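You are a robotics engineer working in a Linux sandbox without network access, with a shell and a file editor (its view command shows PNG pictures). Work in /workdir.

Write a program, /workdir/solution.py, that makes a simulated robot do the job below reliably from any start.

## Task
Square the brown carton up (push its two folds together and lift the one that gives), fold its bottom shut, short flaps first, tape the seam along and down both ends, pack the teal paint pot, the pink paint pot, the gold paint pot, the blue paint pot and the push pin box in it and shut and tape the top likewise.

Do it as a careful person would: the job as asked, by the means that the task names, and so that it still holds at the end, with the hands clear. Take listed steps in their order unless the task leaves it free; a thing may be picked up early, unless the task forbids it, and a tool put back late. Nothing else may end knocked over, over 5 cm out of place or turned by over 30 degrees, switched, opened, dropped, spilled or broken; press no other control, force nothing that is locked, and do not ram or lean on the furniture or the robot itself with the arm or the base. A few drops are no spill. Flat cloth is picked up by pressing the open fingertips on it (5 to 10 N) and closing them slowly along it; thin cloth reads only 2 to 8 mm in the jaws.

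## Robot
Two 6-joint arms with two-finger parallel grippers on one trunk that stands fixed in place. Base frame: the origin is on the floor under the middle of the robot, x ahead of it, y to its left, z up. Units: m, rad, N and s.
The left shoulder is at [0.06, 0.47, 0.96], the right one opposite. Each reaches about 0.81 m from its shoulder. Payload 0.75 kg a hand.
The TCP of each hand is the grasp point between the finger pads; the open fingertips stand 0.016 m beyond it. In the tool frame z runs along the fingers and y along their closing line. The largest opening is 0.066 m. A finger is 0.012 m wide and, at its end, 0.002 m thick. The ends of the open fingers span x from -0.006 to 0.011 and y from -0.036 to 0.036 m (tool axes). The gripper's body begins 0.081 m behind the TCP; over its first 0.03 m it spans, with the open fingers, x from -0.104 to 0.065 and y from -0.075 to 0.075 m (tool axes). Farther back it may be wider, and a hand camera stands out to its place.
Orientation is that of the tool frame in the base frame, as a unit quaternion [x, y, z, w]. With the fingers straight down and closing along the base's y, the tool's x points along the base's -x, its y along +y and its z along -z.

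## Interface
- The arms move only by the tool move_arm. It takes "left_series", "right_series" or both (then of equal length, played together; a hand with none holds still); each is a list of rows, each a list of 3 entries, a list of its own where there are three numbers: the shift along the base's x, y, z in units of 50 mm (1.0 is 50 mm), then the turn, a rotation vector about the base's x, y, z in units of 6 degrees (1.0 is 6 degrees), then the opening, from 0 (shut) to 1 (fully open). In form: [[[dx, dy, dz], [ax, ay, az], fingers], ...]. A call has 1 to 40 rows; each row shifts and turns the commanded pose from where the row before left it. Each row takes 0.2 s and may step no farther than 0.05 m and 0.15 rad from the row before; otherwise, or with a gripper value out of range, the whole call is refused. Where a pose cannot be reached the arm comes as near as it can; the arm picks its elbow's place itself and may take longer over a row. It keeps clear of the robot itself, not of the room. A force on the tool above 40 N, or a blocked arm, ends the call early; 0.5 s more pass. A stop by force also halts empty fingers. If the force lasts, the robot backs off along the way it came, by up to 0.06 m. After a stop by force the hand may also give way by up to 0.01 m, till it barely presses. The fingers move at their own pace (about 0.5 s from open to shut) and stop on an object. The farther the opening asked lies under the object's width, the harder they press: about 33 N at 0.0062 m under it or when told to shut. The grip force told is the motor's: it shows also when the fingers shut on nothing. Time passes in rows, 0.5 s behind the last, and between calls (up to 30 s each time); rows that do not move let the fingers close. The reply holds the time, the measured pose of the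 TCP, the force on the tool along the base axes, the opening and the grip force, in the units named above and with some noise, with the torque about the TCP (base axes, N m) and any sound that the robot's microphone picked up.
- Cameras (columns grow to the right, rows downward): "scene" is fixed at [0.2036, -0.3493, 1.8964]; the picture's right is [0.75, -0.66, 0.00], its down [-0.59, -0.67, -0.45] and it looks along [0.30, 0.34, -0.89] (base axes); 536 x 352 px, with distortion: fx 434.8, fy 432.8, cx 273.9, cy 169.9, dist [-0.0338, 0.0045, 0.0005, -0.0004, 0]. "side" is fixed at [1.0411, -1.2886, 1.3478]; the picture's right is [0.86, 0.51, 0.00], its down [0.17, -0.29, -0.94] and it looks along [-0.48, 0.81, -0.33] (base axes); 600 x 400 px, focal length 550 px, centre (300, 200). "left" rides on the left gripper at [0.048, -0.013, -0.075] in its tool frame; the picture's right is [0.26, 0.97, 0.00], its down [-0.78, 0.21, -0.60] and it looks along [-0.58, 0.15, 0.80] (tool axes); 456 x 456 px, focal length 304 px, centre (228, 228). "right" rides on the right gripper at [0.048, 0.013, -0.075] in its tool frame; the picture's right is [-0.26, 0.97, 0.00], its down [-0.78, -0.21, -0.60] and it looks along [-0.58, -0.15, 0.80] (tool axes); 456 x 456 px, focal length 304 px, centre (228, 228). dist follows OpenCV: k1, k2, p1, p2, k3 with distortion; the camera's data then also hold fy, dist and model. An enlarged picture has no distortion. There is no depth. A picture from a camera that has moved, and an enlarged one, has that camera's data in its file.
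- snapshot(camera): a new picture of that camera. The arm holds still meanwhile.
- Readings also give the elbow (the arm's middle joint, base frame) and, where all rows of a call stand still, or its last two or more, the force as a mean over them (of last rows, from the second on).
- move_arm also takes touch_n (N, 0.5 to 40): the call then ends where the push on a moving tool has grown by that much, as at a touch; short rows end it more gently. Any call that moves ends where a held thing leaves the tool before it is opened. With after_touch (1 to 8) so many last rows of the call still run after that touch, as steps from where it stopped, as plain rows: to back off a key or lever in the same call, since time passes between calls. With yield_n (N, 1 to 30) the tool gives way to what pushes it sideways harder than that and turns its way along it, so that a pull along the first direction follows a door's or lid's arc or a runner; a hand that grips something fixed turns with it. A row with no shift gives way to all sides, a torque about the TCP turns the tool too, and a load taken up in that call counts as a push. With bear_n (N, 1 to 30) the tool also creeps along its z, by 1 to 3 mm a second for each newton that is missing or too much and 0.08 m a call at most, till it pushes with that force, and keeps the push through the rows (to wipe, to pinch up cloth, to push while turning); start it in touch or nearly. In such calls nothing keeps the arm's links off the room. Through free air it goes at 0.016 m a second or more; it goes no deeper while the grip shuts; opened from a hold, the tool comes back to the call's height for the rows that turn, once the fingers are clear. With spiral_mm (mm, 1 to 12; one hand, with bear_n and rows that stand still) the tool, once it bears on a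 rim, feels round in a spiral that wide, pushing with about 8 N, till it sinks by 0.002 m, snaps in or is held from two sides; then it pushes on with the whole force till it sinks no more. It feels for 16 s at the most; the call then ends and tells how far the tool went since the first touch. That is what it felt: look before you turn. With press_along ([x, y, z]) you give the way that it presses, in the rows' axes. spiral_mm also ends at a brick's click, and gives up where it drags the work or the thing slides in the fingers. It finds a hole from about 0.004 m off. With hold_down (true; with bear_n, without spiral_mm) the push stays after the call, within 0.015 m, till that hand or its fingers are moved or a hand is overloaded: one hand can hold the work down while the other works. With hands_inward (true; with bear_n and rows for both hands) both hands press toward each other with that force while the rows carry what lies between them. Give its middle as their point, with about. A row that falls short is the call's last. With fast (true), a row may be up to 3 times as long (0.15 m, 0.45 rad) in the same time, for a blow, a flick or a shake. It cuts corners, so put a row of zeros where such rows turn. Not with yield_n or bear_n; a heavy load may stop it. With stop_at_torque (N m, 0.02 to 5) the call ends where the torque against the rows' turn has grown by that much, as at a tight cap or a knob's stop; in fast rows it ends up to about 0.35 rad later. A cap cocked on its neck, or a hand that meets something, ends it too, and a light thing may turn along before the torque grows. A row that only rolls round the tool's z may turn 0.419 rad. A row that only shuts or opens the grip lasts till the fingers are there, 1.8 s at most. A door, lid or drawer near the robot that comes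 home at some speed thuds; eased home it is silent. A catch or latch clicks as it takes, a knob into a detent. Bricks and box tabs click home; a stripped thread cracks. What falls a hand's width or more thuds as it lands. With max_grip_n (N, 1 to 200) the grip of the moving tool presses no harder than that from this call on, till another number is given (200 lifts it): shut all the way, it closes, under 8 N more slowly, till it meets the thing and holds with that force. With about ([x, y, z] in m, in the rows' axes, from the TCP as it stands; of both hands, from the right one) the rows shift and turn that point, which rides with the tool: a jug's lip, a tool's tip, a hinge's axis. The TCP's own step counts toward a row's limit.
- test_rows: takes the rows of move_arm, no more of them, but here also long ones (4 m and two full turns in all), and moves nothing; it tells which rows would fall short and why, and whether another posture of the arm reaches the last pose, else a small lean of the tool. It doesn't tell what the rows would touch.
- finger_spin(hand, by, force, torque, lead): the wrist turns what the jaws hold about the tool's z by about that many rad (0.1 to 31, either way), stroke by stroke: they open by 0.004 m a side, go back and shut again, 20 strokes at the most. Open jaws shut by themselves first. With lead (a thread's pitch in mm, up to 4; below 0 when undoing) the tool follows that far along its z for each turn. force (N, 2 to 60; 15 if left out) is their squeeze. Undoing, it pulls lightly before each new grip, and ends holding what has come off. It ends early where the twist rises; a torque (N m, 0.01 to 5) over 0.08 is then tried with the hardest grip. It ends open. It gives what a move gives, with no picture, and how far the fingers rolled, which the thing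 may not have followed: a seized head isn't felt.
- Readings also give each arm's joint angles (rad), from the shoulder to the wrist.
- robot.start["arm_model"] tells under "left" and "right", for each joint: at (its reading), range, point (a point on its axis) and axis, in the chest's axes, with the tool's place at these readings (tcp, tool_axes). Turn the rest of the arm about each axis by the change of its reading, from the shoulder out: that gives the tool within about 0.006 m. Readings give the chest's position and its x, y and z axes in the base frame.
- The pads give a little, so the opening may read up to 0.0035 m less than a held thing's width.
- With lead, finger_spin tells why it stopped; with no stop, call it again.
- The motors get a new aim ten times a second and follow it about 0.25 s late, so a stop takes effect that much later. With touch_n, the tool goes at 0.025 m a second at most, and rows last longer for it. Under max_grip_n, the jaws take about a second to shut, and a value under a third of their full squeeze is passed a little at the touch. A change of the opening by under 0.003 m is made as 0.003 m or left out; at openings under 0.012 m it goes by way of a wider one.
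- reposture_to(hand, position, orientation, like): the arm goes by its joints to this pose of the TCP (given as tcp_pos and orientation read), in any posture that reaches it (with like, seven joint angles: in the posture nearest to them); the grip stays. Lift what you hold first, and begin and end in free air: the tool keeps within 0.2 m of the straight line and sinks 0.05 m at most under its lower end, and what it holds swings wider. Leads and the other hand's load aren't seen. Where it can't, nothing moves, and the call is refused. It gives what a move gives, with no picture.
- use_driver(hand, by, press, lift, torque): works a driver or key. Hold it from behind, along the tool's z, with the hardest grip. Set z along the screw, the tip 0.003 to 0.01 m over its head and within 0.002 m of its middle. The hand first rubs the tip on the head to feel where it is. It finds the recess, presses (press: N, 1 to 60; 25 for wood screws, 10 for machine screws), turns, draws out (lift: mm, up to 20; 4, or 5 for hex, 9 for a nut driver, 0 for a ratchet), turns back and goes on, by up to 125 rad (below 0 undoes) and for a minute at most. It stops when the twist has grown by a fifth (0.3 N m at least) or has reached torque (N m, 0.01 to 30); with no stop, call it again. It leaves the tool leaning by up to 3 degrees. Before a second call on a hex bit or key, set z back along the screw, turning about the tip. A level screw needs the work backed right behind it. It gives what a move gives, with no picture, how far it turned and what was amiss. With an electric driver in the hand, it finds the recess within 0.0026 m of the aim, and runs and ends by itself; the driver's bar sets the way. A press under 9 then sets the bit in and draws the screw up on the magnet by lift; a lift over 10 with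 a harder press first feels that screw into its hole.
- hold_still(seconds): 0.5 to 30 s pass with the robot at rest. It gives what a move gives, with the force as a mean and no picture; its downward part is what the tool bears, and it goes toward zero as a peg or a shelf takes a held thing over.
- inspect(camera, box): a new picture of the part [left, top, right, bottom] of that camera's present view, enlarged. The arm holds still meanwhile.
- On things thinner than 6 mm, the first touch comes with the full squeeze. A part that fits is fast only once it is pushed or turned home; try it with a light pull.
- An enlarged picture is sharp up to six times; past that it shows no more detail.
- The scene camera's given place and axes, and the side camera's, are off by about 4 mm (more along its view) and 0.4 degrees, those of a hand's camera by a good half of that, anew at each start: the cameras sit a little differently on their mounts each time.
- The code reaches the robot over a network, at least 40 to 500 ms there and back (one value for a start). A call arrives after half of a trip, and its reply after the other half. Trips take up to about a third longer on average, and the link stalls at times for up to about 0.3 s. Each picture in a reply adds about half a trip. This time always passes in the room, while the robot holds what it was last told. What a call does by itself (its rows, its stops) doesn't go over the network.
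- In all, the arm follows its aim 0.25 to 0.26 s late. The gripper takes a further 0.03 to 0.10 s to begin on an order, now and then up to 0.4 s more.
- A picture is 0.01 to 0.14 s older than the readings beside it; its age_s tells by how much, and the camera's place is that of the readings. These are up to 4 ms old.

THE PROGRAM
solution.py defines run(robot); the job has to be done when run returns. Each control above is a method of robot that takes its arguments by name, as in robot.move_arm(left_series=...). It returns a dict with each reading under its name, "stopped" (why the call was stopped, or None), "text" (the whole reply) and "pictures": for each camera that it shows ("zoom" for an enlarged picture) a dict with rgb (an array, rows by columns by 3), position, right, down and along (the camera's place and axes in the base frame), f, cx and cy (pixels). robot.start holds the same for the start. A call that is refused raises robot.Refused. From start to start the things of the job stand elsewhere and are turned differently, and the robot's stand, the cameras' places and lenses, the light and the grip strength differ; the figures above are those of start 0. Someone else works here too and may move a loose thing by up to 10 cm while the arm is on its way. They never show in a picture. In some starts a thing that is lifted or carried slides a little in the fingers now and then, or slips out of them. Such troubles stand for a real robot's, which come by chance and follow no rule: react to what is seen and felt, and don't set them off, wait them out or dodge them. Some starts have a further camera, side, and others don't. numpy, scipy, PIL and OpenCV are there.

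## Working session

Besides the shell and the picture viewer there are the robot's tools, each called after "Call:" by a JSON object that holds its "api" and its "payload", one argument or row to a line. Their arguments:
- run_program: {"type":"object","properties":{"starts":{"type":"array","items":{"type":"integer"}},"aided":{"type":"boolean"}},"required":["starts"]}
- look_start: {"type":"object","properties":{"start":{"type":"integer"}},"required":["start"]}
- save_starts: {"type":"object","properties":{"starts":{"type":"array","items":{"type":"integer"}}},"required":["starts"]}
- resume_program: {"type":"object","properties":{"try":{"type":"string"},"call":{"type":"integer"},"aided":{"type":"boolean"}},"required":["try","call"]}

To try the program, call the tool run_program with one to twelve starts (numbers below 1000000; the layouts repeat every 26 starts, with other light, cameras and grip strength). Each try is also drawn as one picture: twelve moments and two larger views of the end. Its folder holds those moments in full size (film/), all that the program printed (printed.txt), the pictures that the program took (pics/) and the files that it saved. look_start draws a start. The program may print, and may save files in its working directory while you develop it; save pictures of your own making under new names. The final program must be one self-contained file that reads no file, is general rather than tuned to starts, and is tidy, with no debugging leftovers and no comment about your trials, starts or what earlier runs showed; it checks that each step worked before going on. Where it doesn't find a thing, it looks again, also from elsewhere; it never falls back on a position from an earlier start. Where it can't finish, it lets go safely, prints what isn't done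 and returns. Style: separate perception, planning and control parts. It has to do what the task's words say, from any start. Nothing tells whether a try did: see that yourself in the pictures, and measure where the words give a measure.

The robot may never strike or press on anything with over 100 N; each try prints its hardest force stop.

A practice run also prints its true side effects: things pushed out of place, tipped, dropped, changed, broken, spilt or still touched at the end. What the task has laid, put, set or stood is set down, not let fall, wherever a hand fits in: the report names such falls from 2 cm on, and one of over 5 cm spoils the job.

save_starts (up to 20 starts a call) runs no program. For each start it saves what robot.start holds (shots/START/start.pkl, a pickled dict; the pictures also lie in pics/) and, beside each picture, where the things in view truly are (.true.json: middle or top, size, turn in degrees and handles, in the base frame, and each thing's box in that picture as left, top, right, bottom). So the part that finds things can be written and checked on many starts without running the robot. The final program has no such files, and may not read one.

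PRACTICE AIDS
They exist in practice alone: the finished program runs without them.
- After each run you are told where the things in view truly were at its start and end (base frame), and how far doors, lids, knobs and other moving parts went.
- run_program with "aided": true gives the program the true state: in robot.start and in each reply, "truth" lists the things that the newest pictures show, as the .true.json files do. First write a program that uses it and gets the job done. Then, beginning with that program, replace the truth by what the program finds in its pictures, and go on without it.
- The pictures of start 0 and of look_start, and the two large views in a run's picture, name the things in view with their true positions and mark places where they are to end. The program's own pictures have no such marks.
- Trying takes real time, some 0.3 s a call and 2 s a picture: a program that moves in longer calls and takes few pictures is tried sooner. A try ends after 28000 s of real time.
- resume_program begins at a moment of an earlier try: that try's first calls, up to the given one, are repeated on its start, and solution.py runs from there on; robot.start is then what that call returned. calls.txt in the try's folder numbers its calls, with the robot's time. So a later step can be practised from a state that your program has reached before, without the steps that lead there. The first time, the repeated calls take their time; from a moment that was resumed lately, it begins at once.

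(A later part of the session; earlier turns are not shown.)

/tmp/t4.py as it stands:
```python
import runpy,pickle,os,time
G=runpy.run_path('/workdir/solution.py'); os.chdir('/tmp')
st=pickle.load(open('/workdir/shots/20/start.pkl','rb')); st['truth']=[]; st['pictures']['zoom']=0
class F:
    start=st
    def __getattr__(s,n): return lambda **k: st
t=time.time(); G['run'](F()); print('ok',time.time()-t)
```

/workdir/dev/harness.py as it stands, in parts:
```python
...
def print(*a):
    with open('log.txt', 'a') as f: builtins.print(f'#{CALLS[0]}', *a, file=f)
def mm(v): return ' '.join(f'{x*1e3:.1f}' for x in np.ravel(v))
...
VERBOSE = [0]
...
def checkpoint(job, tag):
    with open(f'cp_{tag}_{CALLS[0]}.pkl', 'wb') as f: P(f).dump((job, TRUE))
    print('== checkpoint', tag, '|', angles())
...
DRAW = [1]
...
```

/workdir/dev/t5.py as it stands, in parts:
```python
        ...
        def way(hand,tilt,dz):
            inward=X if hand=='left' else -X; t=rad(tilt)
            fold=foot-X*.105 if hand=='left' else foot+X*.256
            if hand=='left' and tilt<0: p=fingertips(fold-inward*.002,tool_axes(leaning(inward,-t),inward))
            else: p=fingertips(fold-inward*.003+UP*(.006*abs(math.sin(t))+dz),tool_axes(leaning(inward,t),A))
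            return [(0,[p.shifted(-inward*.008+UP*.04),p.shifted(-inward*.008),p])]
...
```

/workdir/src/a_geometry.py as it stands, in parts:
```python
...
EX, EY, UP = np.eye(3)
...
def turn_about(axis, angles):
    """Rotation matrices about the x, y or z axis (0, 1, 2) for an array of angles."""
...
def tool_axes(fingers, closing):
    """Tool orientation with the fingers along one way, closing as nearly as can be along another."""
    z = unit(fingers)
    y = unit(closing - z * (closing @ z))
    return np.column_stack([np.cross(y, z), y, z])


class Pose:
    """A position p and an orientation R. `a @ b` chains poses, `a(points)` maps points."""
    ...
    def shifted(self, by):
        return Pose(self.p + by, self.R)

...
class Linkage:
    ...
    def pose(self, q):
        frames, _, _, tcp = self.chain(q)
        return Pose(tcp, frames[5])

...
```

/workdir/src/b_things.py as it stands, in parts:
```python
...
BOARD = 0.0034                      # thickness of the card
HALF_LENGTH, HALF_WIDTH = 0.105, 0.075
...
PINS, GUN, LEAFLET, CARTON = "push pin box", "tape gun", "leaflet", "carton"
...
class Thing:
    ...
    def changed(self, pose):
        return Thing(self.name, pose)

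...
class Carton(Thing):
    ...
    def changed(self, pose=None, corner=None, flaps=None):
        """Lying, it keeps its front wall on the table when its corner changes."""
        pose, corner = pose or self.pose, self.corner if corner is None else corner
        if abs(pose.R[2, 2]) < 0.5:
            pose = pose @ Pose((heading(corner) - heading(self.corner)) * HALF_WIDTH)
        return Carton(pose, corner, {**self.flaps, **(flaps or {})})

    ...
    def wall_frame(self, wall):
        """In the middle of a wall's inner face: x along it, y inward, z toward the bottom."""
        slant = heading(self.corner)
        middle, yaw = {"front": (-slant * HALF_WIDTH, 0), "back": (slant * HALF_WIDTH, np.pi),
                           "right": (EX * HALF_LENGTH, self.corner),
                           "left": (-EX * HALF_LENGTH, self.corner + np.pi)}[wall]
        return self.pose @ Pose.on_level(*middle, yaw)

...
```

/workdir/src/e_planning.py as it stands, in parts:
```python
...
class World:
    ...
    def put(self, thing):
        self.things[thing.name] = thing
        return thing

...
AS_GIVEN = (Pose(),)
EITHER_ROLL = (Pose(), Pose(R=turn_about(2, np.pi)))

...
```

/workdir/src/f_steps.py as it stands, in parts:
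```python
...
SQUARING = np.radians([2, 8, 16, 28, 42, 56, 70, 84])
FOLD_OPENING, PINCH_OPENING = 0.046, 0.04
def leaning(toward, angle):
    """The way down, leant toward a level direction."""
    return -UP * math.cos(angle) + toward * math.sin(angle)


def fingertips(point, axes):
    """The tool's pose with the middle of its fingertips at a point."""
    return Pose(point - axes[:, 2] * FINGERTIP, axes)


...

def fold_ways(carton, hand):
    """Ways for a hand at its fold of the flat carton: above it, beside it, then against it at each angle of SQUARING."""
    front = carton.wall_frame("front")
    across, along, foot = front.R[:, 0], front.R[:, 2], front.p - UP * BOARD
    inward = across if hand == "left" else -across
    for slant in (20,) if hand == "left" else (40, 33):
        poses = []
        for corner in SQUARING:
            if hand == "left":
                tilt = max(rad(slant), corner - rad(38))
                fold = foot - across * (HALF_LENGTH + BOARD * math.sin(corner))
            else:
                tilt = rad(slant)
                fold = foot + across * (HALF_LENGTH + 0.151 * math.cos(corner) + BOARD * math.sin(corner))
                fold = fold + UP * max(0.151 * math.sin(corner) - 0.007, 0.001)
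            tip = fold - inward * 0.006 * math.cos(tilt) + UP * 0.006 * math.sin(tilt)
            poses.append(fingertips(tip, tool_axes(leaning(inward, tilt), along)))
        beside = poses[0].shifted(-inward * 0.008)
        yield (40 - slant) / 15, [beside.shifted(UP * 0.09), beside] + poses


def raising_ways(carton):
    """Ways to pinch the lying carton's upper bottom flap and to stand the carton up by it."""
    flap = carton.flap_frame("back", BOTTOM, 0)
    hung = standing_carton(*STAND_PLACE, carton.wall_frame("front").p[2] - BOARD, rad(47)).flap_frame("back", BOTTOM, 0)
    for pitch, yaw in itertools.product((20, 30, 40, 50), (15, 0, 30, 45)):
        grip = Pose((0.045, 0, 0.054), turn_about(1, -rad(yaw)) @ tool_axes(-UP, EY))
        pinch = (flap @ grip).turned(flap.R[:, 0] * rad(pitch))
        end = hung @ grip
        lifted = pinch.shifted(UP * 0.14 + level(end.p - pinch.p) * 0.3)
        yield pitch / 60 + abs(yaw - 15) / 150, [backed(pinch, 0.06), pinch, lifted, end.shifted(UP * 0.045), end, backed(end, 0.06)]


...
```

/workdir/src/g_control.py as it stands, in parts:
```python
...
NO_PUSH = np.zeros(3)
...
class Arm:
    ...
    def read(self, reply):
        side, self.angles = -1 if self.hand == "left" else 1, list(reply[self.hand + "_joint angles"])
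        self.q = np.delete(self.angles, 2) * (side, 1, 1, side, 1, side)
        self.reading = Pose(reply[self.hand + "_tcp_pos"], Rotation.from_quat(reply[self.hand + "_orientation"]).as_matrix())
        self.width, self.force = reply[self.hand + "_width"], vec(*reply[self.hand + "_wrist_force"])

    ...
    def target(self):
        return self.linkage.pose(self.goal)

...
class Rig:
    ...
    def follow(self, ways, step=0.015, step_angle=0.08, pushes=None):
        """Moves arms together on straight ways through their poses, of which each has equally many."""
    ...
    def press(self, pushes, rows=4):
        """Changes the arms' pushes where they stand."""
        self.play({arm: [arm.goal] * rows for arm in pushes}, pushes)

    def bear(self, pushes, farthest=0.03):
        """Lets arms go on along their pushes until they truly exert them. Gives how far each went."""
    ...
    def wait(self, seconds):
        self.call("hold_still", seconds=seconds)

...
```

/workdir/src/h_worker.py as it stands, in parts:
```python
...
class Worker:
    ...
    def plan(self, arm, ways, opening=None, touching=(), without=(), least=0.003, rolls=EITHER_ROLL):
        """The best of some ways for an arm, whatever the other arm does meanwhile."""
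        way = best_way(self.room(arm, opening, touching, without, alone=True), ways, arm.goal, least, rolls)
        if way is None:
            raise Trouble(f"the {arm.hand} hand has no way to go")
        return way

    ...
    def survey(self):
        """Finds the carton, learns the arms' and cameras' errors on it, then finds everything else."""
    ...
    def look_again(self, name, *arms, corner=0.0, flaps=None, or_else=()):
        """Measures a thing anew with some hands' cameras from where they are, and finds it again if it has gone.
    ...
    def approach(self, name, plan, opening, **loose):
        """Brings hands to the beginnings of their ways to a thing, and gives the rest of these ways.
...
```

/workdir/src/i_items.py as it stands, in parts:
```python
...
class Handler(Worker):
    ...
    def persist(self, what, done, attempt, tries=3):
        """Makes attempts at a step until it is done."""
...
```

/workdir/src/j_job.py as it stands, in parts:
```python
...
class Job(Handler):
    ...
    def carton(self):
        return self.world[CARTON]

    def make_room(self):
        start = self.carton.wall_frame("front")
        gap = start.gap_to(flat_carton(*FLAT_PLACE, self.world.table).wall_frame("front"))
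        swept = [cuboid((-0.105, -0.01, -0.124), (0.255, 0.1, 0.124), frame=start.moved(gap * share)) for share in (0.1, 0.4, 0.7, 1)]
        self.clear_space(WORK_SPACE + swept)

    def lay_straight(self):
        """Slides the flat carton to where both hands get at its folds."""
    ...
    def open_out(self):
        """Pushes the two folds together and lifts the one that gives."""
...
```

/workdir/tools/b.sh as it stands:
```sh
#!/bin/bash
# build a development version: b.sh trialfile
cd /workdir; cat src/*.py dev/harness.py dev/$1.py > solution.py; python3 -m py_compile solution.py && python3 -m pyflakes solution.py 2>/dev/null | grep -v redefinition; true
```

```bash
cd /workdir; cat src/g_control.py src/h_worker.py
```

```text
# ======================================================================================
# Control: moving the arms and taking pictures
# ======================================================================================

FRICTION = vec(0.0052, 0.0108, 0.0075, 0.0022, 0.0017, 0.006)     # how far each joint trails its command
SOFTNESS = vec(0.010, 0.005, 0.005, 0.017, 0.012, 0.02)           # how far each joint gives, in rad per N m
ROW_SHIFT, ROW_TURN = 0.05, rad(6)
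NO_PUSH = np.zeros(3)


class Blocked(Trouble):
    """A move ended early."""


def camera_pose(picture):
    return Pose(picture["position"], np.column_stack([picture["right"], picture["down"], picture["along"]]))


class Arm:
    """One arm: its readings, what it was last told, and how to tell it so that it gets where it should.

    `push` is the force that it is to exert at the point `contact` of the tool. `load` are the balls that fill
    what it holds, whose `weight` hangs at the point `centre`.
    """

    def __init__(self, hand, start):
        self.hand = hand
        self.nominal = self.linkage = Linkage(hand)
        self.read(start)
        self.mount = self.reading.inverse() @ camera_pose(start["pictures"][hand])
        self.opening = min(self.width, FULL_OPENING)
        self.unload()
        self.rest()

    def unload(self):
        self.load, self.weight, self.centre, self.contact = NO_LOAD, 0.0, np.zeros(3), UP * FINGERTIP

    def read(self, reply):
        side, self.angles = -1 if self.hand == "left" else 1, list(reply[self.hand + "_joint angles"])
        self.q = np.delete(self.angles, 2) * (side, 1, 1, side, 1, side)
        self.reading = Pose(reply[self.hand + "_tcp_pos"], Rotation.from_quat(reply[self.hand + "_orientation"]).as_matrix())
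        self.width, self.force = reply[self.hand + "_width"], vec(*reply[self.hand + "_wrist_force"])

    def rest(self):
        """Makes the arm's present place its goal."""
        self.goal, self.driven = self.q, self.q
        self.heading, self.bias, self.push = np.zeros(6), np.zeros(6), NO_PUSH
        self.aim = self.aims_for([self.q], NO_PUSH)[0]

    @property
    def pose(self):
        return self.linkage.pose(self.q)

    @property
    def target(self):
        return self.linkage.pose(self.goal)

    @property
    def balls(self):
        return self.linkage.balls(self.q, self.width, self.load)

    def aims_for(self, track, push):
        """The poses to command along a joint track while the push changes evenly, allowing for sag and friction."""
        aims = []
        for self.goal, self.push in zip(track, np.linspace(self.push, push, len(track) + 1)[1:]):
            tool = self.nominal.pose(self.goal)
            torques = (self.nominal.torques(self.goal, self.push, tool(self.contact))
                       + self.nominal.torques(self.goal, UP * self.weight, tool(self.centre)))
            driven = self.goal + SOFTNESS * torques
            self.heading, self.driven = np.clip(self.heading + (driven - self.driven) / 0.003, -1, 1), driven
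            aims.append(self.nominal.pose(driven - self.nominal.sag(self.goal) + FRICTION * self.heading + self.bias))
        return aims

    def rows_for(self, aims):
        rows = []
        for aim in aims:
            gap, self.aim = self.aim.gap_to(aim), aim
            rows.append([(gap[:3] / ROW_SHIFT).tolist(), (gap[3:] / ROW_TURN).tolist(), self.opening / FULL_OPENING])
        return rows


class Rig:
    """The robot's two arms and its cameras."""

    def __init__(self, robot):
        self.robot, self.sounds = robot, []
        self.arms = {hand: Arm(hand, robot.start) for hand in HANDS}
        self.left, self.right = (self.arms[hand] for hand in HANDS)
        self.scene, self.scene_error, self.gains = robot.start["pictures"]["scene"], np.zeros(6), {}

    def other(self, arm):
        return self.left if arm is self.right else self.right

    def call(self, name, **arguments):
        try:
            reply = getattr(self.robot, name)(**arguments)
        except self.robot.Refused as refusal:
            raise Trouble(f"{name} was refused: {refusal}")
        for arm in self.arms.values():
            if arm.hand + "_tcp_pos" in reply:
                arm.read(reply)
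        self.sounds += [line for line in reply["text"].splitlines() if line.startswith("heard")]
        return reply

    def anchor(self):
        """Makes the robot's aims known, at the start and after a stop, by sending the arms to where they are."""
        for arm in self.arms.values():
            arm.rest()
            self.call("reposture_to", hand=arm.hand, position=arm.aim.p.tolist(), like=arm.angles,
                      orientation=Rotation.from_matrix(arm.aim.R).as_quat().tolist())

    def play(self, tracks, pushes=None, **options):
        """Plays joint tracks of equal length, one for each arm that moves, ending with the given pushes."""
        aims = {arm: [arm.aim] + arm.aims_for(track, (pushes or {}).get(arm, arm.push)) for arm, track in tracks.items()}
        rows = {arm: [] for arm in aims}
        for i in range(1, len(next(iter(aims.values())))):
            gaps = {arm: poses[i - 1].gap_to(poses[i]) for arm, poses in aims.items()}
            parts = max(len(between(poses[i - 1], poses[i], 0.048, 0.145)) for poses in aims.values())
            for arm, poses in aims.items():
                rows[arm] += arm.rows_for([poses[i - 1].moved(gaps[arm] * (k + 1) / parts) for k in range(parts)])
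        for first in range(0, len(next(iter(rows.values()))), 40):
            reply = self.call("move_arm", **{arm.hand + "_series": r[first:first + 40] for arm, r in rows.items()}, **options)
            short = [f"{key}: {value}" for key, value in reply.items() if "out of reach" in key]
            if reply["stopped"] or short:
                self.anchor()
                raise Blocked(reply["stopped"] or short[0])

    def follow(self, ways, step=0.015, step_angle=0.08, pushes=None):
        """Moves arms together on straight ways through their poses, of which each has equally many."""
        ways = {arm: [arm.target] + list(poses) for arm, poses in ways.items()}
        fine = {arm: [] for arm in ways}
        for i in range(1, len(next(iter(ways.values())))):
            parts = max(len(between(poses[i - 1], poses[i], step, step_angle)) for poses in ways.values())
            for arm, poses in ways.items():
                gap = poses[i - 1].gap_to(poses[i])
                fine[arm] += [poses[i - 1].moved(gap * (k + 1) / parts) for k in range(parts)]
        tracks = {arm: arm.linkage.joints(poses) for arm, poses in fine.items()}
        for arm, track in tracks.items():
            if not (joint_margin(track).min() > -0.035 and np.abs(np.diff([arm.goal, *track], axis=0)).max() < 2.5):
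                raise Trouble(f"the {arm.hand} arm cannot follow that way")
        self.play(tracks, pushes)

    def shift(self, arm, by, step=0.015):
        self.follow({arm: [arm.target.shifted(by)]}, step)

    def press(self, pushes, rows=4):
        """Changes the arms' pushes where they stand."""
        self.play({arm: [arm.goal] * rows for arm in pushes}, pushes)

    def bear(self, pushes, farthest=0.03):
        """Lets arms go on along their pushes until they truly exert them. Gives how far each went."""
        starts = {arm: arm.target.p for arm in pushes}
        self.press(pushes)
        for _ in range(8):
            ahead = {arm: max((arm.pose.p - arm.target.p) @ unit(push), 0) for arm, push in pushes.items()}
            if max(ahead.values()) < 0.0015:
                break
            if any(np.linalg.norm(arm.target.p - start) > farthest for arm, start in starts.items()):
                raise Trouble("a hand met nothing to press on")
            self.follow({arm: [arm.target.shifted(unit(push) * ahead[arm])] for arm, push in pushes.items()}, 0.005)
        return {arm: arm.target.p - start for arm, start in starts.items()}

    def settle(self, *arms, within=0.0015):
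        """Corrects arms in free air until they are where they were sent."""
        for _ in range(3):
            gaps = {arm: arm.pose.gap_to(arm.target) * (1, 1, 1, 0.1, 0.1, 0.1) for arm in arms}
            off = [arm for arm in arms if np.abs(gaps[arm]).max() > within]
            if not off:
                return
            for arm in off:
                error = arm.goal - arm.q
                arm.bias = np.clip(arm.bias + error * (error * arm.heading > 0), -0.03, 0.03)
                arm.heading = np.where(np.abs(error) > 0.002, np.sign(error), arm.heading)
            self.play({arm: [arm.goal] for arm in off})

    def grip(self, openings, force=200):
        """Opens or shuts grippers where they stand."""
        for arm, opening in openings.items():
            arm.opening = opening
        self.play({arm: [arm.goal] * 2 for arm in openings}, max_grip_n=force)

    def wait(self, seconds):
        self.call("hold_still", seconds=seconds)

    def view(self, camera, picture, pose):
        """A view in true colours, with the parts of the robot that may hide things in it."""
        middles, radii = (np.concatenate(part) for part in zip(*(arm.linkage.balls(arm.q, arm.width) for arm in self.arms.values())))
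        apart = np.linalg.norm(middles - pose.p, axis=1) > radii + 0.012
        hiding = middles[apart], radii[apart]
        if self.gains.get(camera) is None:
            self.gains[camera] = white_balance(View(picture, pose, hiding))
        return View(picture, pose, hiding, 1.0 if self.gains[camera] is None else self.gains[camera])

    def hand_view(self, arm):
        picture = self.call("snapshot", camera=arm.hand)["pictures"][arm.hand]
        return self.view(arm.hand, picture, arm.pose @ arm.mount.moved(arm.linkage.camera_error))

    def scene_view(self, middle=None, radius=0.0):
        """The scene camera's whole picture, or an enlarged part round a point."""
        whole = View(self.scene, camera_pose(self.scene).moved(self.scene_error))
        low, high = np.zeros(2), whole.size
        if middle is not None:
            pixel, depth = whole.project(middle)
            reach = max(radius * whole.focal / depth, 30)
            low, high = np.clip(pixel - reach, 0, whole.size - 40), np.clip(pixel + reach, 40, whole.size)
        picture = self.call("inspect", camera="scene", box=[int(v) for v in (*low, *high)])["pictures"]["zoom"]
        return self.view("scene", picture, camera_pose(picture).moved(self.scene_error))


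# ======================================================================================
# Control: getting about, and keeping track of things
# ======================================================================================

TURNS = {CARTON: degrees(-60, 61, 5), GUN: degrees(-180, 180, 10), LEAFLET: degrees(-12, 13, 3), PINS: degrees(-90, 90, 12)}
TABLE_MIDDLE, TABLE_REACH = (0.53, 0.0), (0.31, 0.68)


class Worker:
    """Moves the arms clear of what is known, and keeps that knowledge up to date."""

    def __init__(self, robot):
        self.rig, self.world = Rig(robot), World()
        self.left, self.right = self.arms = self.rig.left, self.rig.right

    def room(self, arm, opening=None, touching=(), without=(), alone=False):
        return Room(arm.linkage, max(arm.opening, arm.width) if opening is None else opening, self.world.boxes(*without),
                    None if alone else self.rig.other(arm).balls, arm.load, touching)

    def plan(self, arm, ways, opening=None, touching=(), without=(), least=0.003, rolls=EITHER_ROLL):
        """The best of some ways for an arm, whatever the other arm does meanwhile."""
        way = best_way(self.room(arm, opening, touching, without, alone=True), ways, arm.goal, least, rolls)
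        if way is None:
            raise Trouble(f"the {arm.hand} hand has no way to go")
        return way

    def travel(self, arm, goal, opening=None):
        """Takes an arm through free air to joint readings or to a pose."""
        goal = arm.linkage.joints([goal])[0] if isinstance(goal, Pose) else goal
        if opening is not None:
            arm.opening = opening
        way = Route(self.room(arm), arm.goal, goal).find()
        track = [a + (b - a) * (1 - math.cos(t)) / 2 for a, b in zip(way, way[1:])
                 for t in np.linspace(0, np.pi, int(np.abs((b - a) * (1.3, 1.3, 1.3, 1, 1, 0.8)).max() / 0.08) + 4)[1:]]
        arm.bias = np.zeros(6)
        self.rig.play({arm: track})

    def park(self, *arms):
        for arm in arms or self.arms:
            goal = arm.linkage.joints([Pose((0.3, math.copysign(0.62, SHOULDER[arm.hand][1]), 1.05), tool_axes(-UP, EY))])[0]
            if np.abs(goal - arm.goal).max() > 0.05:
                self.travel(arm, goal)

    def glance(self, arm, point, distance=0.3, lean=0.4, axis=-UP, seed=0):
        """A view of a point from the nearest fit place of a hand's camera, or None."""
        q = viewpoints(self.room(arm), arm.mount, point, distance, 300, lean, axis, seed)
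        if not len(q):
            return None
        self.travel(arm, q[Route.span(q, arm.goal).argmin()])
        return self.rig.hand_view(arm)

    def spot(self, view, name, middle=TABLE_MIDDLE, reach=TABLE_REACH):
        """Looks for a thing, lying as it was delivered, in a view. Gives whether it was found."""
        thing, match = locate(view, as_delivered(name, self.world.table), middle, reach, TURNS.get(name, (0,)))
        if match > (0.5 if name in (CARTON, LEAFLET) + POTS else 0.35):
            thing, fit = measure([view], thing, self.world.boxes(name), thing.spread(0.008, 0.08))
            if fit.share > 0.45 or name == LEAFLET:
                self.world.put(thing)
                return True
        return False

    def search(self, name):
        """Finds a thing with the scene camera, or else with the hands' cameras from above several parts of the table."""
        if self.spot(self.rig.scene_view(), name):
            return
        side = self.world[name].pose.p[1] if name in self.world.things else -1 if name in (GUN,) + POTS[2:] else 1
        places = [vec(x, y, self.world.table) for x in (0.42, 0.62) for y in (-0.45, -0.18, 0.18, 0.45)]
        for place in sorted(places, key=lambda p: abs(p[1] - np.clip(side, -0.45, 0.45))):
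            arm = self.left if place[1] > 0 else self.right
            view = self.glance(arm, place, 0.42, 0.25)
            if view is not None and self.spot(view, name, place[:2], (0.25, 0.25)):
                return
        raise Trouble(f"the {name} cannot be found")

    def survey(self):
        """Finds the carton, learns the arms' and cameras' errors on it, then finds everything else."""
        self.spot(self.rig.scene_view(), LEAFLET, (0.68, 0), (0.14, 0.3))
        self.rig.anchor()
        self.park()
        self.rig.gains.clear()
        for attempt in range(3):
            self.search(CARTON)
            if self.learn_errors(attempt):
                break
        else:
            raise Trouble("the cameras do not agree on the carton's place")
        view = self.rig.scene_view()
        self.spot(view, LEAFLET, (0.68, 0), (0.14, 0.3))
        for name in [name for name in ITEMS + (GUN,) if not self.spot(view, name)]:
            self.search(name)

    def learn_errors(self, seed):
        carton, shots = self.world[CARTON], []
        for arm in self.arms:
            room = self.room(arm, alone=True)
            places = viewpoints(room, arm.mount, carton.pose.p, 0.375, 600, seed=seed)
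            places = places[room.balls(places)[0][..., 2].min(1) > self.world.table + 0.11]
            for q in spread_out(places, 5, arm.goal):
                self.travel(arm, q)
                shots.append((self.rig.hand_view(arm), arm.hand, arm.q, arm.mount))
            self.park(arm)
        (carton, table, scene_error, linkages), fit = calibrate(carton, self.world.table, self.rig.scene_view(carton.pose.p, 0.3), shots)
        print(f"calibrated: {fit.share:.0%} of {fit.seen} edge points agree")
        if fit.share < 0.75:
            return False
        self.world.table, self.rig.scene_error = table, scene_error
        self.world.put(carton)
        for arm in self.arms:
            arm.linkage = linkages[arm.hand]
        return True

    def look_again(self, name, *arms, corner=0.0, flaps=None, or_else=()):
        """Measures a thing anew with some hands' cameras from where they are, and finds it again if it has gone.

        `corner` and `flaps` tell how far these may have changed on the carton; `or_else` are other states it may be in.
        """
        guesses, views = [self.world[name], *or_else], [self.rig.hand_view(arm) for arm in arms]
        place = guesses[0].pose.p
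        if name == CARTON or not arms:
            views.append(self.rig.scene_view(place, 0.3))
        for attempt in range(3):
            if attempt == 2:
                self.park()
                views = [self.rig.scene_view(place, 0.4)]
            if attempt:
                turns = degrees(-40, 41, 10) if name not in POTS else (0,)
                guesses = [max((locate(view, guess, place[:2], (0.14, 0.14), turns) for view in views), key=lambda found: found[1])[0]
                           for guess in guesses]
            fits = [measure(views, guess, self.world.boxes(name), guess.spread(0.008, 0.08), corner, flaps) for guess in guesses]
            thing, fit = max(fits, key=lambda found: found[1].share)
            if fit.share > (0.7 if name == CARTON else 0.5) and fit.seen > 15:
                return self.world.put(thing)
        if name == CARTON:
            raise Trouble("the carton is not as it should be")
        self.search(name)
        return self.world[name]

    def approach(self, name, plan, opening, **loose):
        """Brings hands to the beginnings of their ways to a thing, and gives the rest of these ways.

        `plan()` gives a way for each arm from what is known; it is asked again after a look from close by.
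        """
        ways = plan()
        for _ in range(5):
            for arm, way in ways.items():
                self.travel(arm, way[0], opening)
            self.look_again(name, *ways, **loose)
            ways = plan()
            if all(Route.span(arm.goal, arm.linkage.joints(way[:1])[0]) < 0.12 for arm, way in ways.items()):
                self.rig.follow({arm: way[:1] for arm, way in ways.items()})
                self.rig.settle(*ways)
                return {arm: way[1:] for arm, way in ways.items()}
        raise Trouble(f"the {name} does not keep its place")
```

```bash
cd /workdir; cat src/i_items.py src/j_job.py dev/harness.py dev/t4.py dev/t5.py
```

```text
# ======================================================================================
# Control: handling the pots and the pin box
# ======================================================================================

ITEM_GRIP = 25


class Handler(Worker):
    """Takes, carries and sets down the things that are to be packed."""

    def persist(self, what, done, attempt, tries=3):
        """Makes attempts at a step until it is done."""
        for _ in range(tries):
            if done():
                return
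            try:
                attempt()
            except Trouble as trouble:
                print(f"trouble with {what}: {trouble}")
                self.back_off()
        if not done():
            raise Trouble(f"{what} did not work")

    def back_off(self):
        """Lets go, and takes the hands up and away."""
        self.rig.press({arm: NO_PUSH for arm in self.arms})
        self.rig.grip({arm: min(arm.width + 0.012, FULL_OPENING) for arm in self.arms})
        for arm in self.arms:
            arm.unload()
        self.park()

    def arm_for(self, name):
        return self.left if self.world[name].pose.p[1] > -0.03 else self.right

    def take(self, arm, name, grip):
        """Goes from above a thing to the pose `grip` and shuts the fingers on it."""
        self.rig.follow({arm: [grip]}, 0.012)
        self.rig.settle(arm)
        self.rig.grip({arm: 0}, ITEM_GRIP)
        hold = arm.pose.inverse() @ self.world[name].pose
        hold.p[1] = 0
        arm.load = filling(Thing(name, hold).boxes())
        self.check_hold(arm, name)
        return hold

    @staticmethod
    def check_hold(arm, name):
        if not 0.042 < arm.width < 0.056:
            raise Trouble(f"the {name} is not in the {arm.hand} hand")

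    def shift_item(self, name, keep_clear):
        """Carries a thing, just clear of the table, to the nearest free spot outside some boxes."""
        arm, view = self.arm_for(name), self.rig.scene_view()

        def plan():
            thing, others = self.world[name], self.world.boxes(name)[2:]
            spots = free_spots(thing, arm.hand, others, keep_clear)
            spots = spots[bare_table(view, spots) | (np.linalg.norm(spots - thing.pose.p, axis=1) < 0.06)]
            room = self.room(arm, FULL_OPENING, ["table"], [name], alone=True)
            for lean in degrees(0, 61, 12):
                down = best_way(room.carrying(NO_LOAD), grasp_ways(thing, lean), arm.goal)
                if down:
                    load = filling(thing.changed(down[-1].inverse() @ thing.pose).boxes())
                    away = best_way(room.carrying(load), shifting_ways(thing, down[-1], spots, others), arm.goal, rolls=AS_GIVEN)
                    if away:
                        return {arm: down + away}
            raise Trouble(f"the {name} cannot be moved")

        grip, lifted, over, end, clear = self.approach(name, plan, FULL_OPENING)[arm]
        hold = self.take(arm, name, grip)
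        self.rig.follow({arm: [lifted, over, end]})
        self.world.put(Thing(name, Pose.on_level(*(arm.pose @ hold).p[:2], self.world.table, (arm.pose @ hold).yaw)))
        self.rig.grip({arm: FULL_OPENING})
        arm.unload()
        self.rig.follow({arm: [clear]})
        self.look_again(name, arm)

    def clear_space(self, keep_clear):
        """Sets aside all things that stand within some boxes."""
        def outside(name):
            return Boxes(keep_clear).distance(self.world[name].pose.p + UP * 0.02).min() > 0.03

        for name in sorted(ITEMS, key=lambda name: -abs(self.world[name].pose.p[1])):
            self.persist(f"setting the {name} aside", lambda: outside(name), lambda: self.shift_item(name, keep_clear), 4)


# ======================================================================================
# Control: the steps of the job
# ======================================================================================

ALL_FLAPS = {(wall, end): 0.06 for wall in WALLS for end in (BOTTOM, TOP)}


class Job(Handler):

    @property
    def carton(self):
        return self.world[CARTON]

    def make_room(self):
        start = self.carton.wall_frame("front")
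        gap = start.gap_to(flat_carton(*FLAT_PLACE, self.world.table).wall_frame("front"))
        swept = [cuboid((-0.105, -0.01, -0.124), (0.255, 0.1, 0.124), frame=start.moved(gap * share)) for share in (0.1, 0.4, 0.7, 1)]
        self.clear_space(WORK_SPACE + swept)

    def lay_straight(self):
        """Slides the flat carton to where both hands get at its folds."""
        goal = flat_carton(*FLAT_PLACE, self.world.table)

        def done():
            gap = self.carton.pose.gap_to(goal.pose)
            return np.linalg.norm(gap[:2]) < 0.02 and abs(gap[5]) < rad(4)

        def slide():
            ways = self.approach(CARTON, lambda: {
                arm: self.plan(arm, sliding_ways(self.carton, goal, arm.hand), 0, ["table"], [CARTON]) for arm in self.arms}, 0)
            self.rig.follow({arm: way[:1] for arm, way in ways.items()})
            self.rig.press({arm: -UP * 6 for arm in ways})
            self.rig.follow({arm: way[1:-1] for arm, way in ways.items()}, 0.008)
            self.rig.press({arm: NO_PUSH for arm in ways})
            self.rig.follow({arm: way[-1:] for arm, way in ways.items()})
            self.world.put(goal)
            self.look_again(CARTON, *self.arms)

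        self.persist("laying the carton straight", done, slide)

    def open_out(self):
        """Pushes the two folds together and lifts the one that gives."""
        def squeeze():
            ways = self.approach(CARTON, lambda: {
                arm: self.plan(arm, fold_ways(self.carton, arm.hand), FOLD_OPENING, ["table"], [CARTON]) for arm in self.arms}, FOLD_OPENING)
            across = self.carton.wall_frame("front").R[:, 0]
            self.rig.follow({arm: way[:2] for arm, way in ways.items()}, 0.012)
            went = self.rig.bear({self.left: across * 10 - UP, self.right: -across * 10 - UP})
            ways = {arm: [pose.shifted(level(went[arm])) for pose in way[2:]] for arm, way in ways.items()}
            for i, corner in enumerate(SQUARING[1:]):
                force = np.interp(corner, (rad(16), rad(42)), (10, 3))
                self.rig.follow({arm: [way[i]] for arm, way in ways.items()}, 0.006,
                                pushes={self.left: across * force - UP * 6, self.right: -across * force})
            self.rig.wait(2)
            self.rig.follow({arm: way[-2:-6:-1] for arm, way in ways.items()}, pushes={arm: NO_PUSH for arm in ways})
            self.rig.follow({self.left: [self.left.target.shifted(UP * 0.03 - across * 0.03)],
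                             self.right: [self.right.target.shifted(UP * 0.01 + across * 0.05)]})
            flat = self.carton
            self.world.put(flat.changed(corner=rad(32)))
            self.look_again(CARTON, *self.arms, corner=0.15, or_else=[flat])

        self.persist("opening the carton out", lambda: self.carton.corner > rad(22), squeeze)


# ---------------------------------------------------------------- development harness
import builtins, glob, io, pickle, time, traceback
np.set_printoptions(precision=3, suppress=True, linewidth=200)
CALLS = [0]; TRUE = {}; REC = []; JOB = [None]
def print(*a):
    with open('log.txt', 'a') as f: builtins.print(f'#{CALLS[0]}', *a, file=f)
def mm(v): return ' '.join(f'{x*1e3:.1f}' for x in np.ravel(v))
def dg(v): return ' '.join(f'{math.degrees(x):.1f}' for x in np.ravel(v))
def angles():
    t = TRUE.get('brown carton inside', {})
    return 'TRUE ' + ' '.join(n.split()[2][0] + n.split()[3][0].upper() + f"={t['now']:.1f}" for n, t in sorted(TRUE.items()) if 'now' in t and t['fresh']) + f" {t.get('top')} {t.get('yaw')}"
class Spy:
    def __init__(s, r): s._r = r; s.start = r.start; s.Refused = r.Refused
    def __getattr__(s, n):
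        f = getattr(s._r, n)
        def g(**kw):
            CALLS[0] += 1; r = f(**kw)
            if 'truth' in r:
                for t in TRUE.values(): t['fresh'] = False
                TRUE.update({t['name']: {**t, 'fresh': True} for t in r['truth']})
            ex = [l for l in r['text'].split('\n') if l.startswith('heard')]
            if ex or r.get('stopped'): print('   ', n, ex, r.get('stopped'))
            if n == 'move_arm' and JOB[0]:
                for a in JOB[0].arms:
                    if a.hand + '_series' in kw:
                        a.read(r); REC.append((CALLS[0], a.hand, a.goal, a.q, a.nominal.joints([a.aim])[0], a.heading, a.push, a.force, r[a.hand + '_wrist_torque'], len(kw[a.hand + '_series'])))
                        if VERBOSE[0]:
                            g = a.target.gap_to(a.pose)
                            print('     ', a.hand[0], 'p', ' '.join(f'{x*1e3:.0f}' for x in a.pose.p), '| off', mm(g[:3]), '|', dg(g[3:]), '| push', a.push.round(0), 'F', a.force.round(0), 'w', mm(a.width))
                if VERBOSE[0] > 1: print('     ', angles())
            return r
        return g
VERBOSE = [0]
class P(pickle.Pickler):
    def persistent_id(s, o):
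        if isinstance(o, Spy): return 'robot'
        if isinstance(o, type) and globals().get(o.__name__) is o: return o.__name__
class U(pickle.Unpickler):
    def persistent_load(s, i): return s.robot if i == 'robot' else globals()[i]
def checkpoint(job, tag):
    with open(f'cp_{tag}_{CALLS[0]}.pkl', 'wb') as f: P(f).dump((job, TRUE))
    print('== checkpoint', tag, '|', angles())
def restore(robot, run, tag):
    f = sorted(glob.glob(f'/workdir/runs/{run}*/cp_{tag}_*.pkl'))[0]
    u = U(open(f, 'rb')); u.robot = robot; job, t = u.load(); TRUE.update(t); CALLS[0] = int(f.split('_')[-1][:-4]); return job
TNAME = {GUN: 'red tape gun', CARTON: 'brown carton', LEAFLET: 'carton leaflet'}
def compare(thing):
    t = TRUE.get(TNAME.get(thing.name, thing.name))
    if thing.name == CARTON:
        fl = ' '.join(w[0] + 'TB'[e > 0] + f'={math.degrees(a):.1f}' for (w, e), a in sorted(thing.flaps.items()))
        f = thing.wall_frame('front')
        return f'EST corner {dg(thing.corner)} {fl} front {mm(f.p)} yaw {dg(f.yaw)} z {f.R[:, 2]}\n        {angles()} front {t and (t["centre"], t["yaw"], t["tilt"], t["fresh"])}'
    return f'EST {thing.name} {mm(thing.pose.p)} yaw {dg(thing.pose.yaw)} TRUE {t and (t["centre"], t["yaw"], t["tilt"], t["fresh"])}'
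_measure = measure
def measure(views, thing, *a, **k):
    out, fit = _measure(views, thing, *a, **k)
    print('   measure', f'share {fit.share:.2f} of {fit.seen}', 'doubt', mm(np.sqrt(np.diag(fit.doubt))), compare(out))
    if DRAW[0]:
        for i, v in enumerate(views):
            im = np.clip(v.rgb[..., ::-1] * 300, 0, 255).astype('uint8').copy()
            o = Outline(v, v.pose, Boxes(out.boxes() + [Box(b.name, b.pose, b.half, None, b.drum) for b in a[0]]))
            if len(o.index):
                for p, inner, d, c in zip(o.pixels, o.inner, *o.search(v, np.full(len(o.index), 4.))):
                    cv2.circle(im, tuple(int(round(x * 8)) for x in p), 10, ((255, 128, 0) if inner else (0, 255, 0)) if abs(d) < 2 and c > .15 else (0, 0, 255), -1, cv2.LINE_AA, 3)
            cv2.imwrite(f'fit_{CALLS[0]:03d}_{thing.name[:4]}{i}.png', im)
    return out, fit
DRAW = [1]
def side(job, point, radius, cam='side'):
    P0 = job.rig.pics.get(cam)
    if P0 is None: return
    v = View(P0, camera_pose(P0)); px, d = v.project(vec(*point)); k = radius * v.focal / d
    job.rig.robot.inspect(camera=cam, box=[int(x) for x in (*np.clip(px - k, 0, v.size - 20), *np.clip(px + k, 20, v.size))])
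def run(robot):
    robot = Spy(robot); t0 = time.process_time()
    if RESUME: job = restore(robot, *RESUME)
    else:
        job = Job(robot); job.rig.pics = {k: v for k, v in robot.start['pictures'].items() if k in ('side', 'scene')}
    JOB[0] = job
    try: trial(job)
    except Exception: print(traceback.format_exc())
    print('end, cpu', round(time.process_time() - t0, 1), angles()); pickle.dump(REC, open('rec.pkl', 'wb'))
RESUME=None
def trial(job):
    job.survey(); checkpoint(job,'surveyed')
    job.make_room(); checkpoint(job,'room')
    job.lay_straight(); checkpoint(job,'straight')
    VERBOSE[0]=2
    job.open_out(); checkpoint(job,'opened')
RESUME=('072_start4','straight')
def trial(job):
    rig=job.rig; L,R=job.arms
    for tl,tr,dz in ((8,40,-.001),(8,40,.002),(8,40,.004),(-25,40,-.001),(-25,40,.002),(-25,40,.004),(8,20,.003),(8,20,.006),(-25,10,.003),(-25,0,.001),(-25,-8,0)):
        C=job.carton; front=C.wall_frame('front'); X,A,foot=front.R[:,0],front.R[:,2],front.p-UP*BOARD
        def way(hand,tilt,dz):
            inward=X if hand=='left' else -X; t=rad(tilt)
            fold=foot-X*.105 if hand=='left' else foot+X*.256
            if hand=='left' and tilt<0: p=fingertips(fold-inward*.002,tool_axes(leaning(inward,-t),inward))
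            else: p=fingertips(fold-inward*.003+UP*(.006*abs(math.sin(t))+dz),tool_axes(leaning(inward,t),A))
            return [(0,[p.shifted(-inward*.008+UP*.04),p.shifted(-inward*.008),p])]
        op={L:.046 if tl>0 else 0,R:.046}
        try: W={L:job.plan(L,way('left',tl,0),op[L],['table'],[CARTON]),R:job.plan(R,way('right',tr,dz),.046,['table'],[CARTON])}
        except Trouble as e: print(tl,tr,dz,e); continue
        for a in W: job.travel(a,W[a][0],op[a])
        rig.follow({a:w[1:2] for a,w in W.items()},.012)
        rig.follow({a:w[2:] for a,w in W.items()},.004); rig.press({L:-UP*7}); z0=R.pose.p[2]
        rig.bear({R:-X*4}); rig.press({L:X*7-UP*7,R:-X*7})
        out=f'{tl} {tr} {dz} zL {mm(L.pose.p[2])} zR {mm(R.target.p[2])} {mm(z0)} {mm(R.pose.p[2])} d {mm((R.pose.p-L.pose.p)@X)} :'
        rig.shift(R,UP*.014,.004)
        for F in (7,9,11,13,16,19):
            rig.press({L:X*F-UP*7,R:-X*F})
            th=TRUE['brown carton left wall']['now']; out+=f' {F}:{th}({TRUE["brown carton inside"]["top"][2]})'
            if th>3: break
        rig.press({L:X*5-UP*6,R:-X*5}); rig.shift(R,-UP*.014,.004); rig.press({L:NO_PUSH,R:NO_PUSH})
        rig.follow({a:[w[1],w[0]] for a,w in W.items()})
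        print(out,'rest',TRUE['brown carton left wall']['now'],TRUE["brown carton inside"]["top"])
        DRAW[0]=0; job.look_again(CARTON,L)
```

```bash
cd /workdir; python3 - <<'E'
import re
p='src/e_planning.py'; s=open(p).read()
s=s.replace('''EITHER_ROLL = (Pose(), Pose(R=turn_about(2, np.pi)))''','''EITHER_ROLL = (Pose(-EX * 0.003), Pose(EX * 0.003, turn_about(2, np.pi)))    # the fingertips lie a little off the TCP''')
open(p,'w').write(s)
p='src/f_steps.py'; s=open(p).read()
a=s.index('def fold_ways'); b=s.index('def raising_ways')
s=s[:a]+'''def fold_way(carton, hand, raised):
    """A hand's way at its fold of the flat carton: above it, beside it, then against it at each angle of SQUARING."""
    front = carton.wall_frame("front")
    across, foot = front.R[:, 0], front.p - UP * BOARD
    inward, poses = across if hand == "left" else -across, []
    for corner in SQUARING:
        if hand == "left":
            tilt, fold = max(rad(8), corner - rad(38)), foot - across * (HALF_LENGTH + BOARD * math.sin(corner))
        else:
            tilt, fold = rad(40), foot + across * (HALF_LENGTH + 0.151 * math.cos(corner) + BOARD * math.sin(corner))
            fold = fold + UP * (max(0.151 * math.sin(corner) - 0.007, 0) + raised)
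        tip = fold - inward * 0.006 * math.cos(tilt) + UP * 0.006 * math.sin(tilt)
        poses.append(fingertips(tip, tool_axes(leaning(inward, tilt), np.cross(inward, UP))))
    beside = poses[0].shifted(-inward * 0.008)
    return [beside.shifted(UP * 0.09), beside] + poses


'''+s[b:]
open(p,'w').write(s)
p='src/j_job.py'; s=open(p).read()
a=s.index('    def open_out')
s=s[:a]+'''    def open_out(self):
        """Pushes the two folds together and lifts the one that gives."""
        heights = itertools.cycle((0.0, 0.0025, -0.002))

        def squeeze():
            raised = next(heights)
            ways = self.approach(CARTON, lambda: {
                arm: self.plan(arm, [(0, fold_way(self.carton, arm.hand, raised))], FOLD_OPENING, ["table"], [CARTON], rolls=EITHER_ROLL[:1])
                for arm in self.arms}, FOLD_OPENING)
            flat, across = self.carton, self.carton.wall_frame("front").R[:, 0]
            self.rig.follow({arm: way[:1] for arm, way in ways.items()}, 0.012)
            self.rig.follow({arm: way[1:2] for arm, way in ways.items()}, 0.004)
            self.rig.press({self.left: -UP * 7})
            went = self.rig.bear({self.right: -across * 4})[self.right]
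            self.rig.press({self.left: across * 9 - UP * 7, self.right: -across * 9})
            ways[self.right] = [pose.shifted(went) for pose in ways[self.right]]
            for reached, corner in enumerate(SQUARING[1:], 2):
                force = np.interp(corner, (rad(16), rad(42)), (15, 3))
                self.rig.follow({arm: [way[reached]] for arm, way in ways.items()}, 0.005,
                                pushes={self.left: across * force - UP * 7, self.right: -across * force})
                span = np.linalg.norm(self.right.pose.p - self.left.pose.p) - np.linalg.norm(self.right.target.p - self.left.target.p)
                print("span", mm(span))
                if rad(20) < corner < rad(50) and not -0.016 < span < 0.007:
                    break
            self.rig.wait(2)
            self.rig.follow({arm: way[reached:0:-1][:5] for arm, way in ways.items()}, pushes={arm: NO_PUSH for arm in ways})
            self.rig.follow({self.left: [self.left.target.shifted(UP * 0.03 - across * 0.03)],
                             self.right: [self.right.target.shifted(UP * 0.01 + across * 0.05)]})
            self.world.put(flat.changed(corner=rad(32)))
            self.look_again(CARTON, *self.arms, corner=0.15, or_else=[flat])

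        self.persist("opening the carton out", lambda: self.carton.corner > rad(22), squeeze, 5)
'''
open(p,'w').write(s)
E
python3 - <<'E'
import numpy as np
inward=np.array([0,-1.,0]); UP=np.array([0,0,1.]); t=.3
z=-UP*np.cos(t)+inward*np.sin(t); y=np.cross(inward,UP); print(np.cross(y,z))
E
cat > dev/t4.py <<'E'
RESUME=None
def trial(job):
    DRAW[0]=0
    job.survey(); checkpoint(job,'surveyed')
    job.make_room(); checkpoint(job,'room')
    job.lay_straight(); checkpoint(job,'straight')
    VERBOSE[0]=2
    job.open_out(); checkpoint(job,'opened')
E
cat > dev/t6.py <<'E'
RESUME=('072_start4','straight')
def trial(job):
    VERBOSE[0]=2
    job.open_out(); checkpoint(job,'opened')
E
tools/b.sh t6
```

```text
[ 0.         -0.95533649  0.29552021]
```

```bash
cd /workdir; sed -i 's/tool_axes(leaning(inward, tilt), np.cross(inward, UP))/tool_axes(leaning(inward, tilt), np.cross(UP, inward))/' src/f_steps.py; tools/b.sh t6
```

```text
(no output)
```

Call:
{"api": "resume_program", "payload": {
  "try": "072_start4",
  "call": 73,
  "aided": true
}}

```text
start 4: the program ran to its end; ended at 362 s after 67 calls; force stops 0; side effects: none; picture: runs/076_start4/film.png
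truly, at the start (base frame, m): brown carton middle [0.463, 0.092, 0.742], turned -93.0 degrees; teal paint pot middle [0.59, 0.215, 0.76], turned -79.0 degrees; brown carton inside top [0.421, 0.095, 0.818], turned -93.0 degrees; pink paint pot middle [0.61, 0.322, 0.76], turned -102.0 degrees; gold paint pot middle [0.499, -0.312, 0.76], turned -84.0 degrees; blue paint pot middle [0.743, -0.344, 0.76], turned -105.0 degrees; push pin box middle [0.463, 0.29, 0.757], turned -90.0 degrees; brown carton left bottom flap middle [0.382, 0.127, 0.748], turned to 0.0 degrees (shut 90.0, open 0.0); brown carton back bottom flap middle [0.369, -0.053, 0.751], turned to 0.0 degrees (shut 90.0, open 0.0); brown carton front bottom flap middle [0.377, 0.097, 0.742], turned to 0.0 degrees (shut 90.0, open 0.0); brown carton left wall middle [0.464, 0.123, 0.748], turned to 2.0 degrees (shut 90.0, open 0.0); brown carton back wall middle [0.455, -0.057, 0.751], turned to 178.0 degrees (shut 90.0, open 0.0); brown carton left top flap middle [0.547, 0.118, 0.748], turned to 0.0 degrees (shut 90.0, open 0.0); brown carton front top flap middle [0.549, 0.088, 0.742], turned to 0.0 degrees (shut 90.0, open 0.0); brown carton back top flap middle [0.542, -0.062, 0.751], turned to 0.0 degrees (shut 90.0, open 0.0)
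truly, at the end (base frame, m): brown carton middle [0.438, 0.004, 0.742], turned -93.0 degrees; teal paint pot middle [0.331, 0.354, 0.76], turned -79.0 degrees; brown carton inside top [0.396, 0.006, 0.818], turned -93.0 degrees; pink paint pot middle [0.61, 0.322, 0.76], turned -102.0 degrees; gold paint pot middle [0.499, -0.312, 0.76], turned -84.0 degrees; blue paint pot middle [0.743, -0.344, 0.76], turned -105.0 degrees; push pin box middle [0.454, 0.403, 0.757], turned -55.0 degrees; red tape gun middle [0.505, -0.478, 0.769], turned 4.0 degrees
truly, parts that move: brown carton left bottom flap turns from 90 (shut) to 0 (open) degrees: 0 at the start, 0 to 0.1 on the way, 0.1 at the end; brown carton back bottom flap turns from 90 (shut) to 0 (open) degrees: 0 at the start, 0 to 0.3 on the way, 0.3 at the end; brown carton front bottom flap turns from 90 (shut) to 0 (open) degrees: 0 at the start, 0 to 0.3 on the way, 0.3 at the end; brown carton left wall turns from 90 (shut) to 0 (open) degrees: 2 at the start, 2 to 2 on the way, 2 at the end; brown carton back wall turns from 90 (shut) to 0 (open) degrees: 178 at the start, 178 to 178 on the way, 178 at the end; brown carton left top flap turns from 90 (shut) to 0 (open) degrees: 0 at the start, 0 to 0.1 on the way, 0.1 at the end; brown carton front top flap turns from 90 (shut) to 0 (open) degrees: 0 at the start, 0 to 0.1 on the way, 0.1 at the end; brown carton back top flap turns from 90 (shut) to 0 (open) degrees: 0 at the start, 0 to 0.3 on the way, 0.3 at the end
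```

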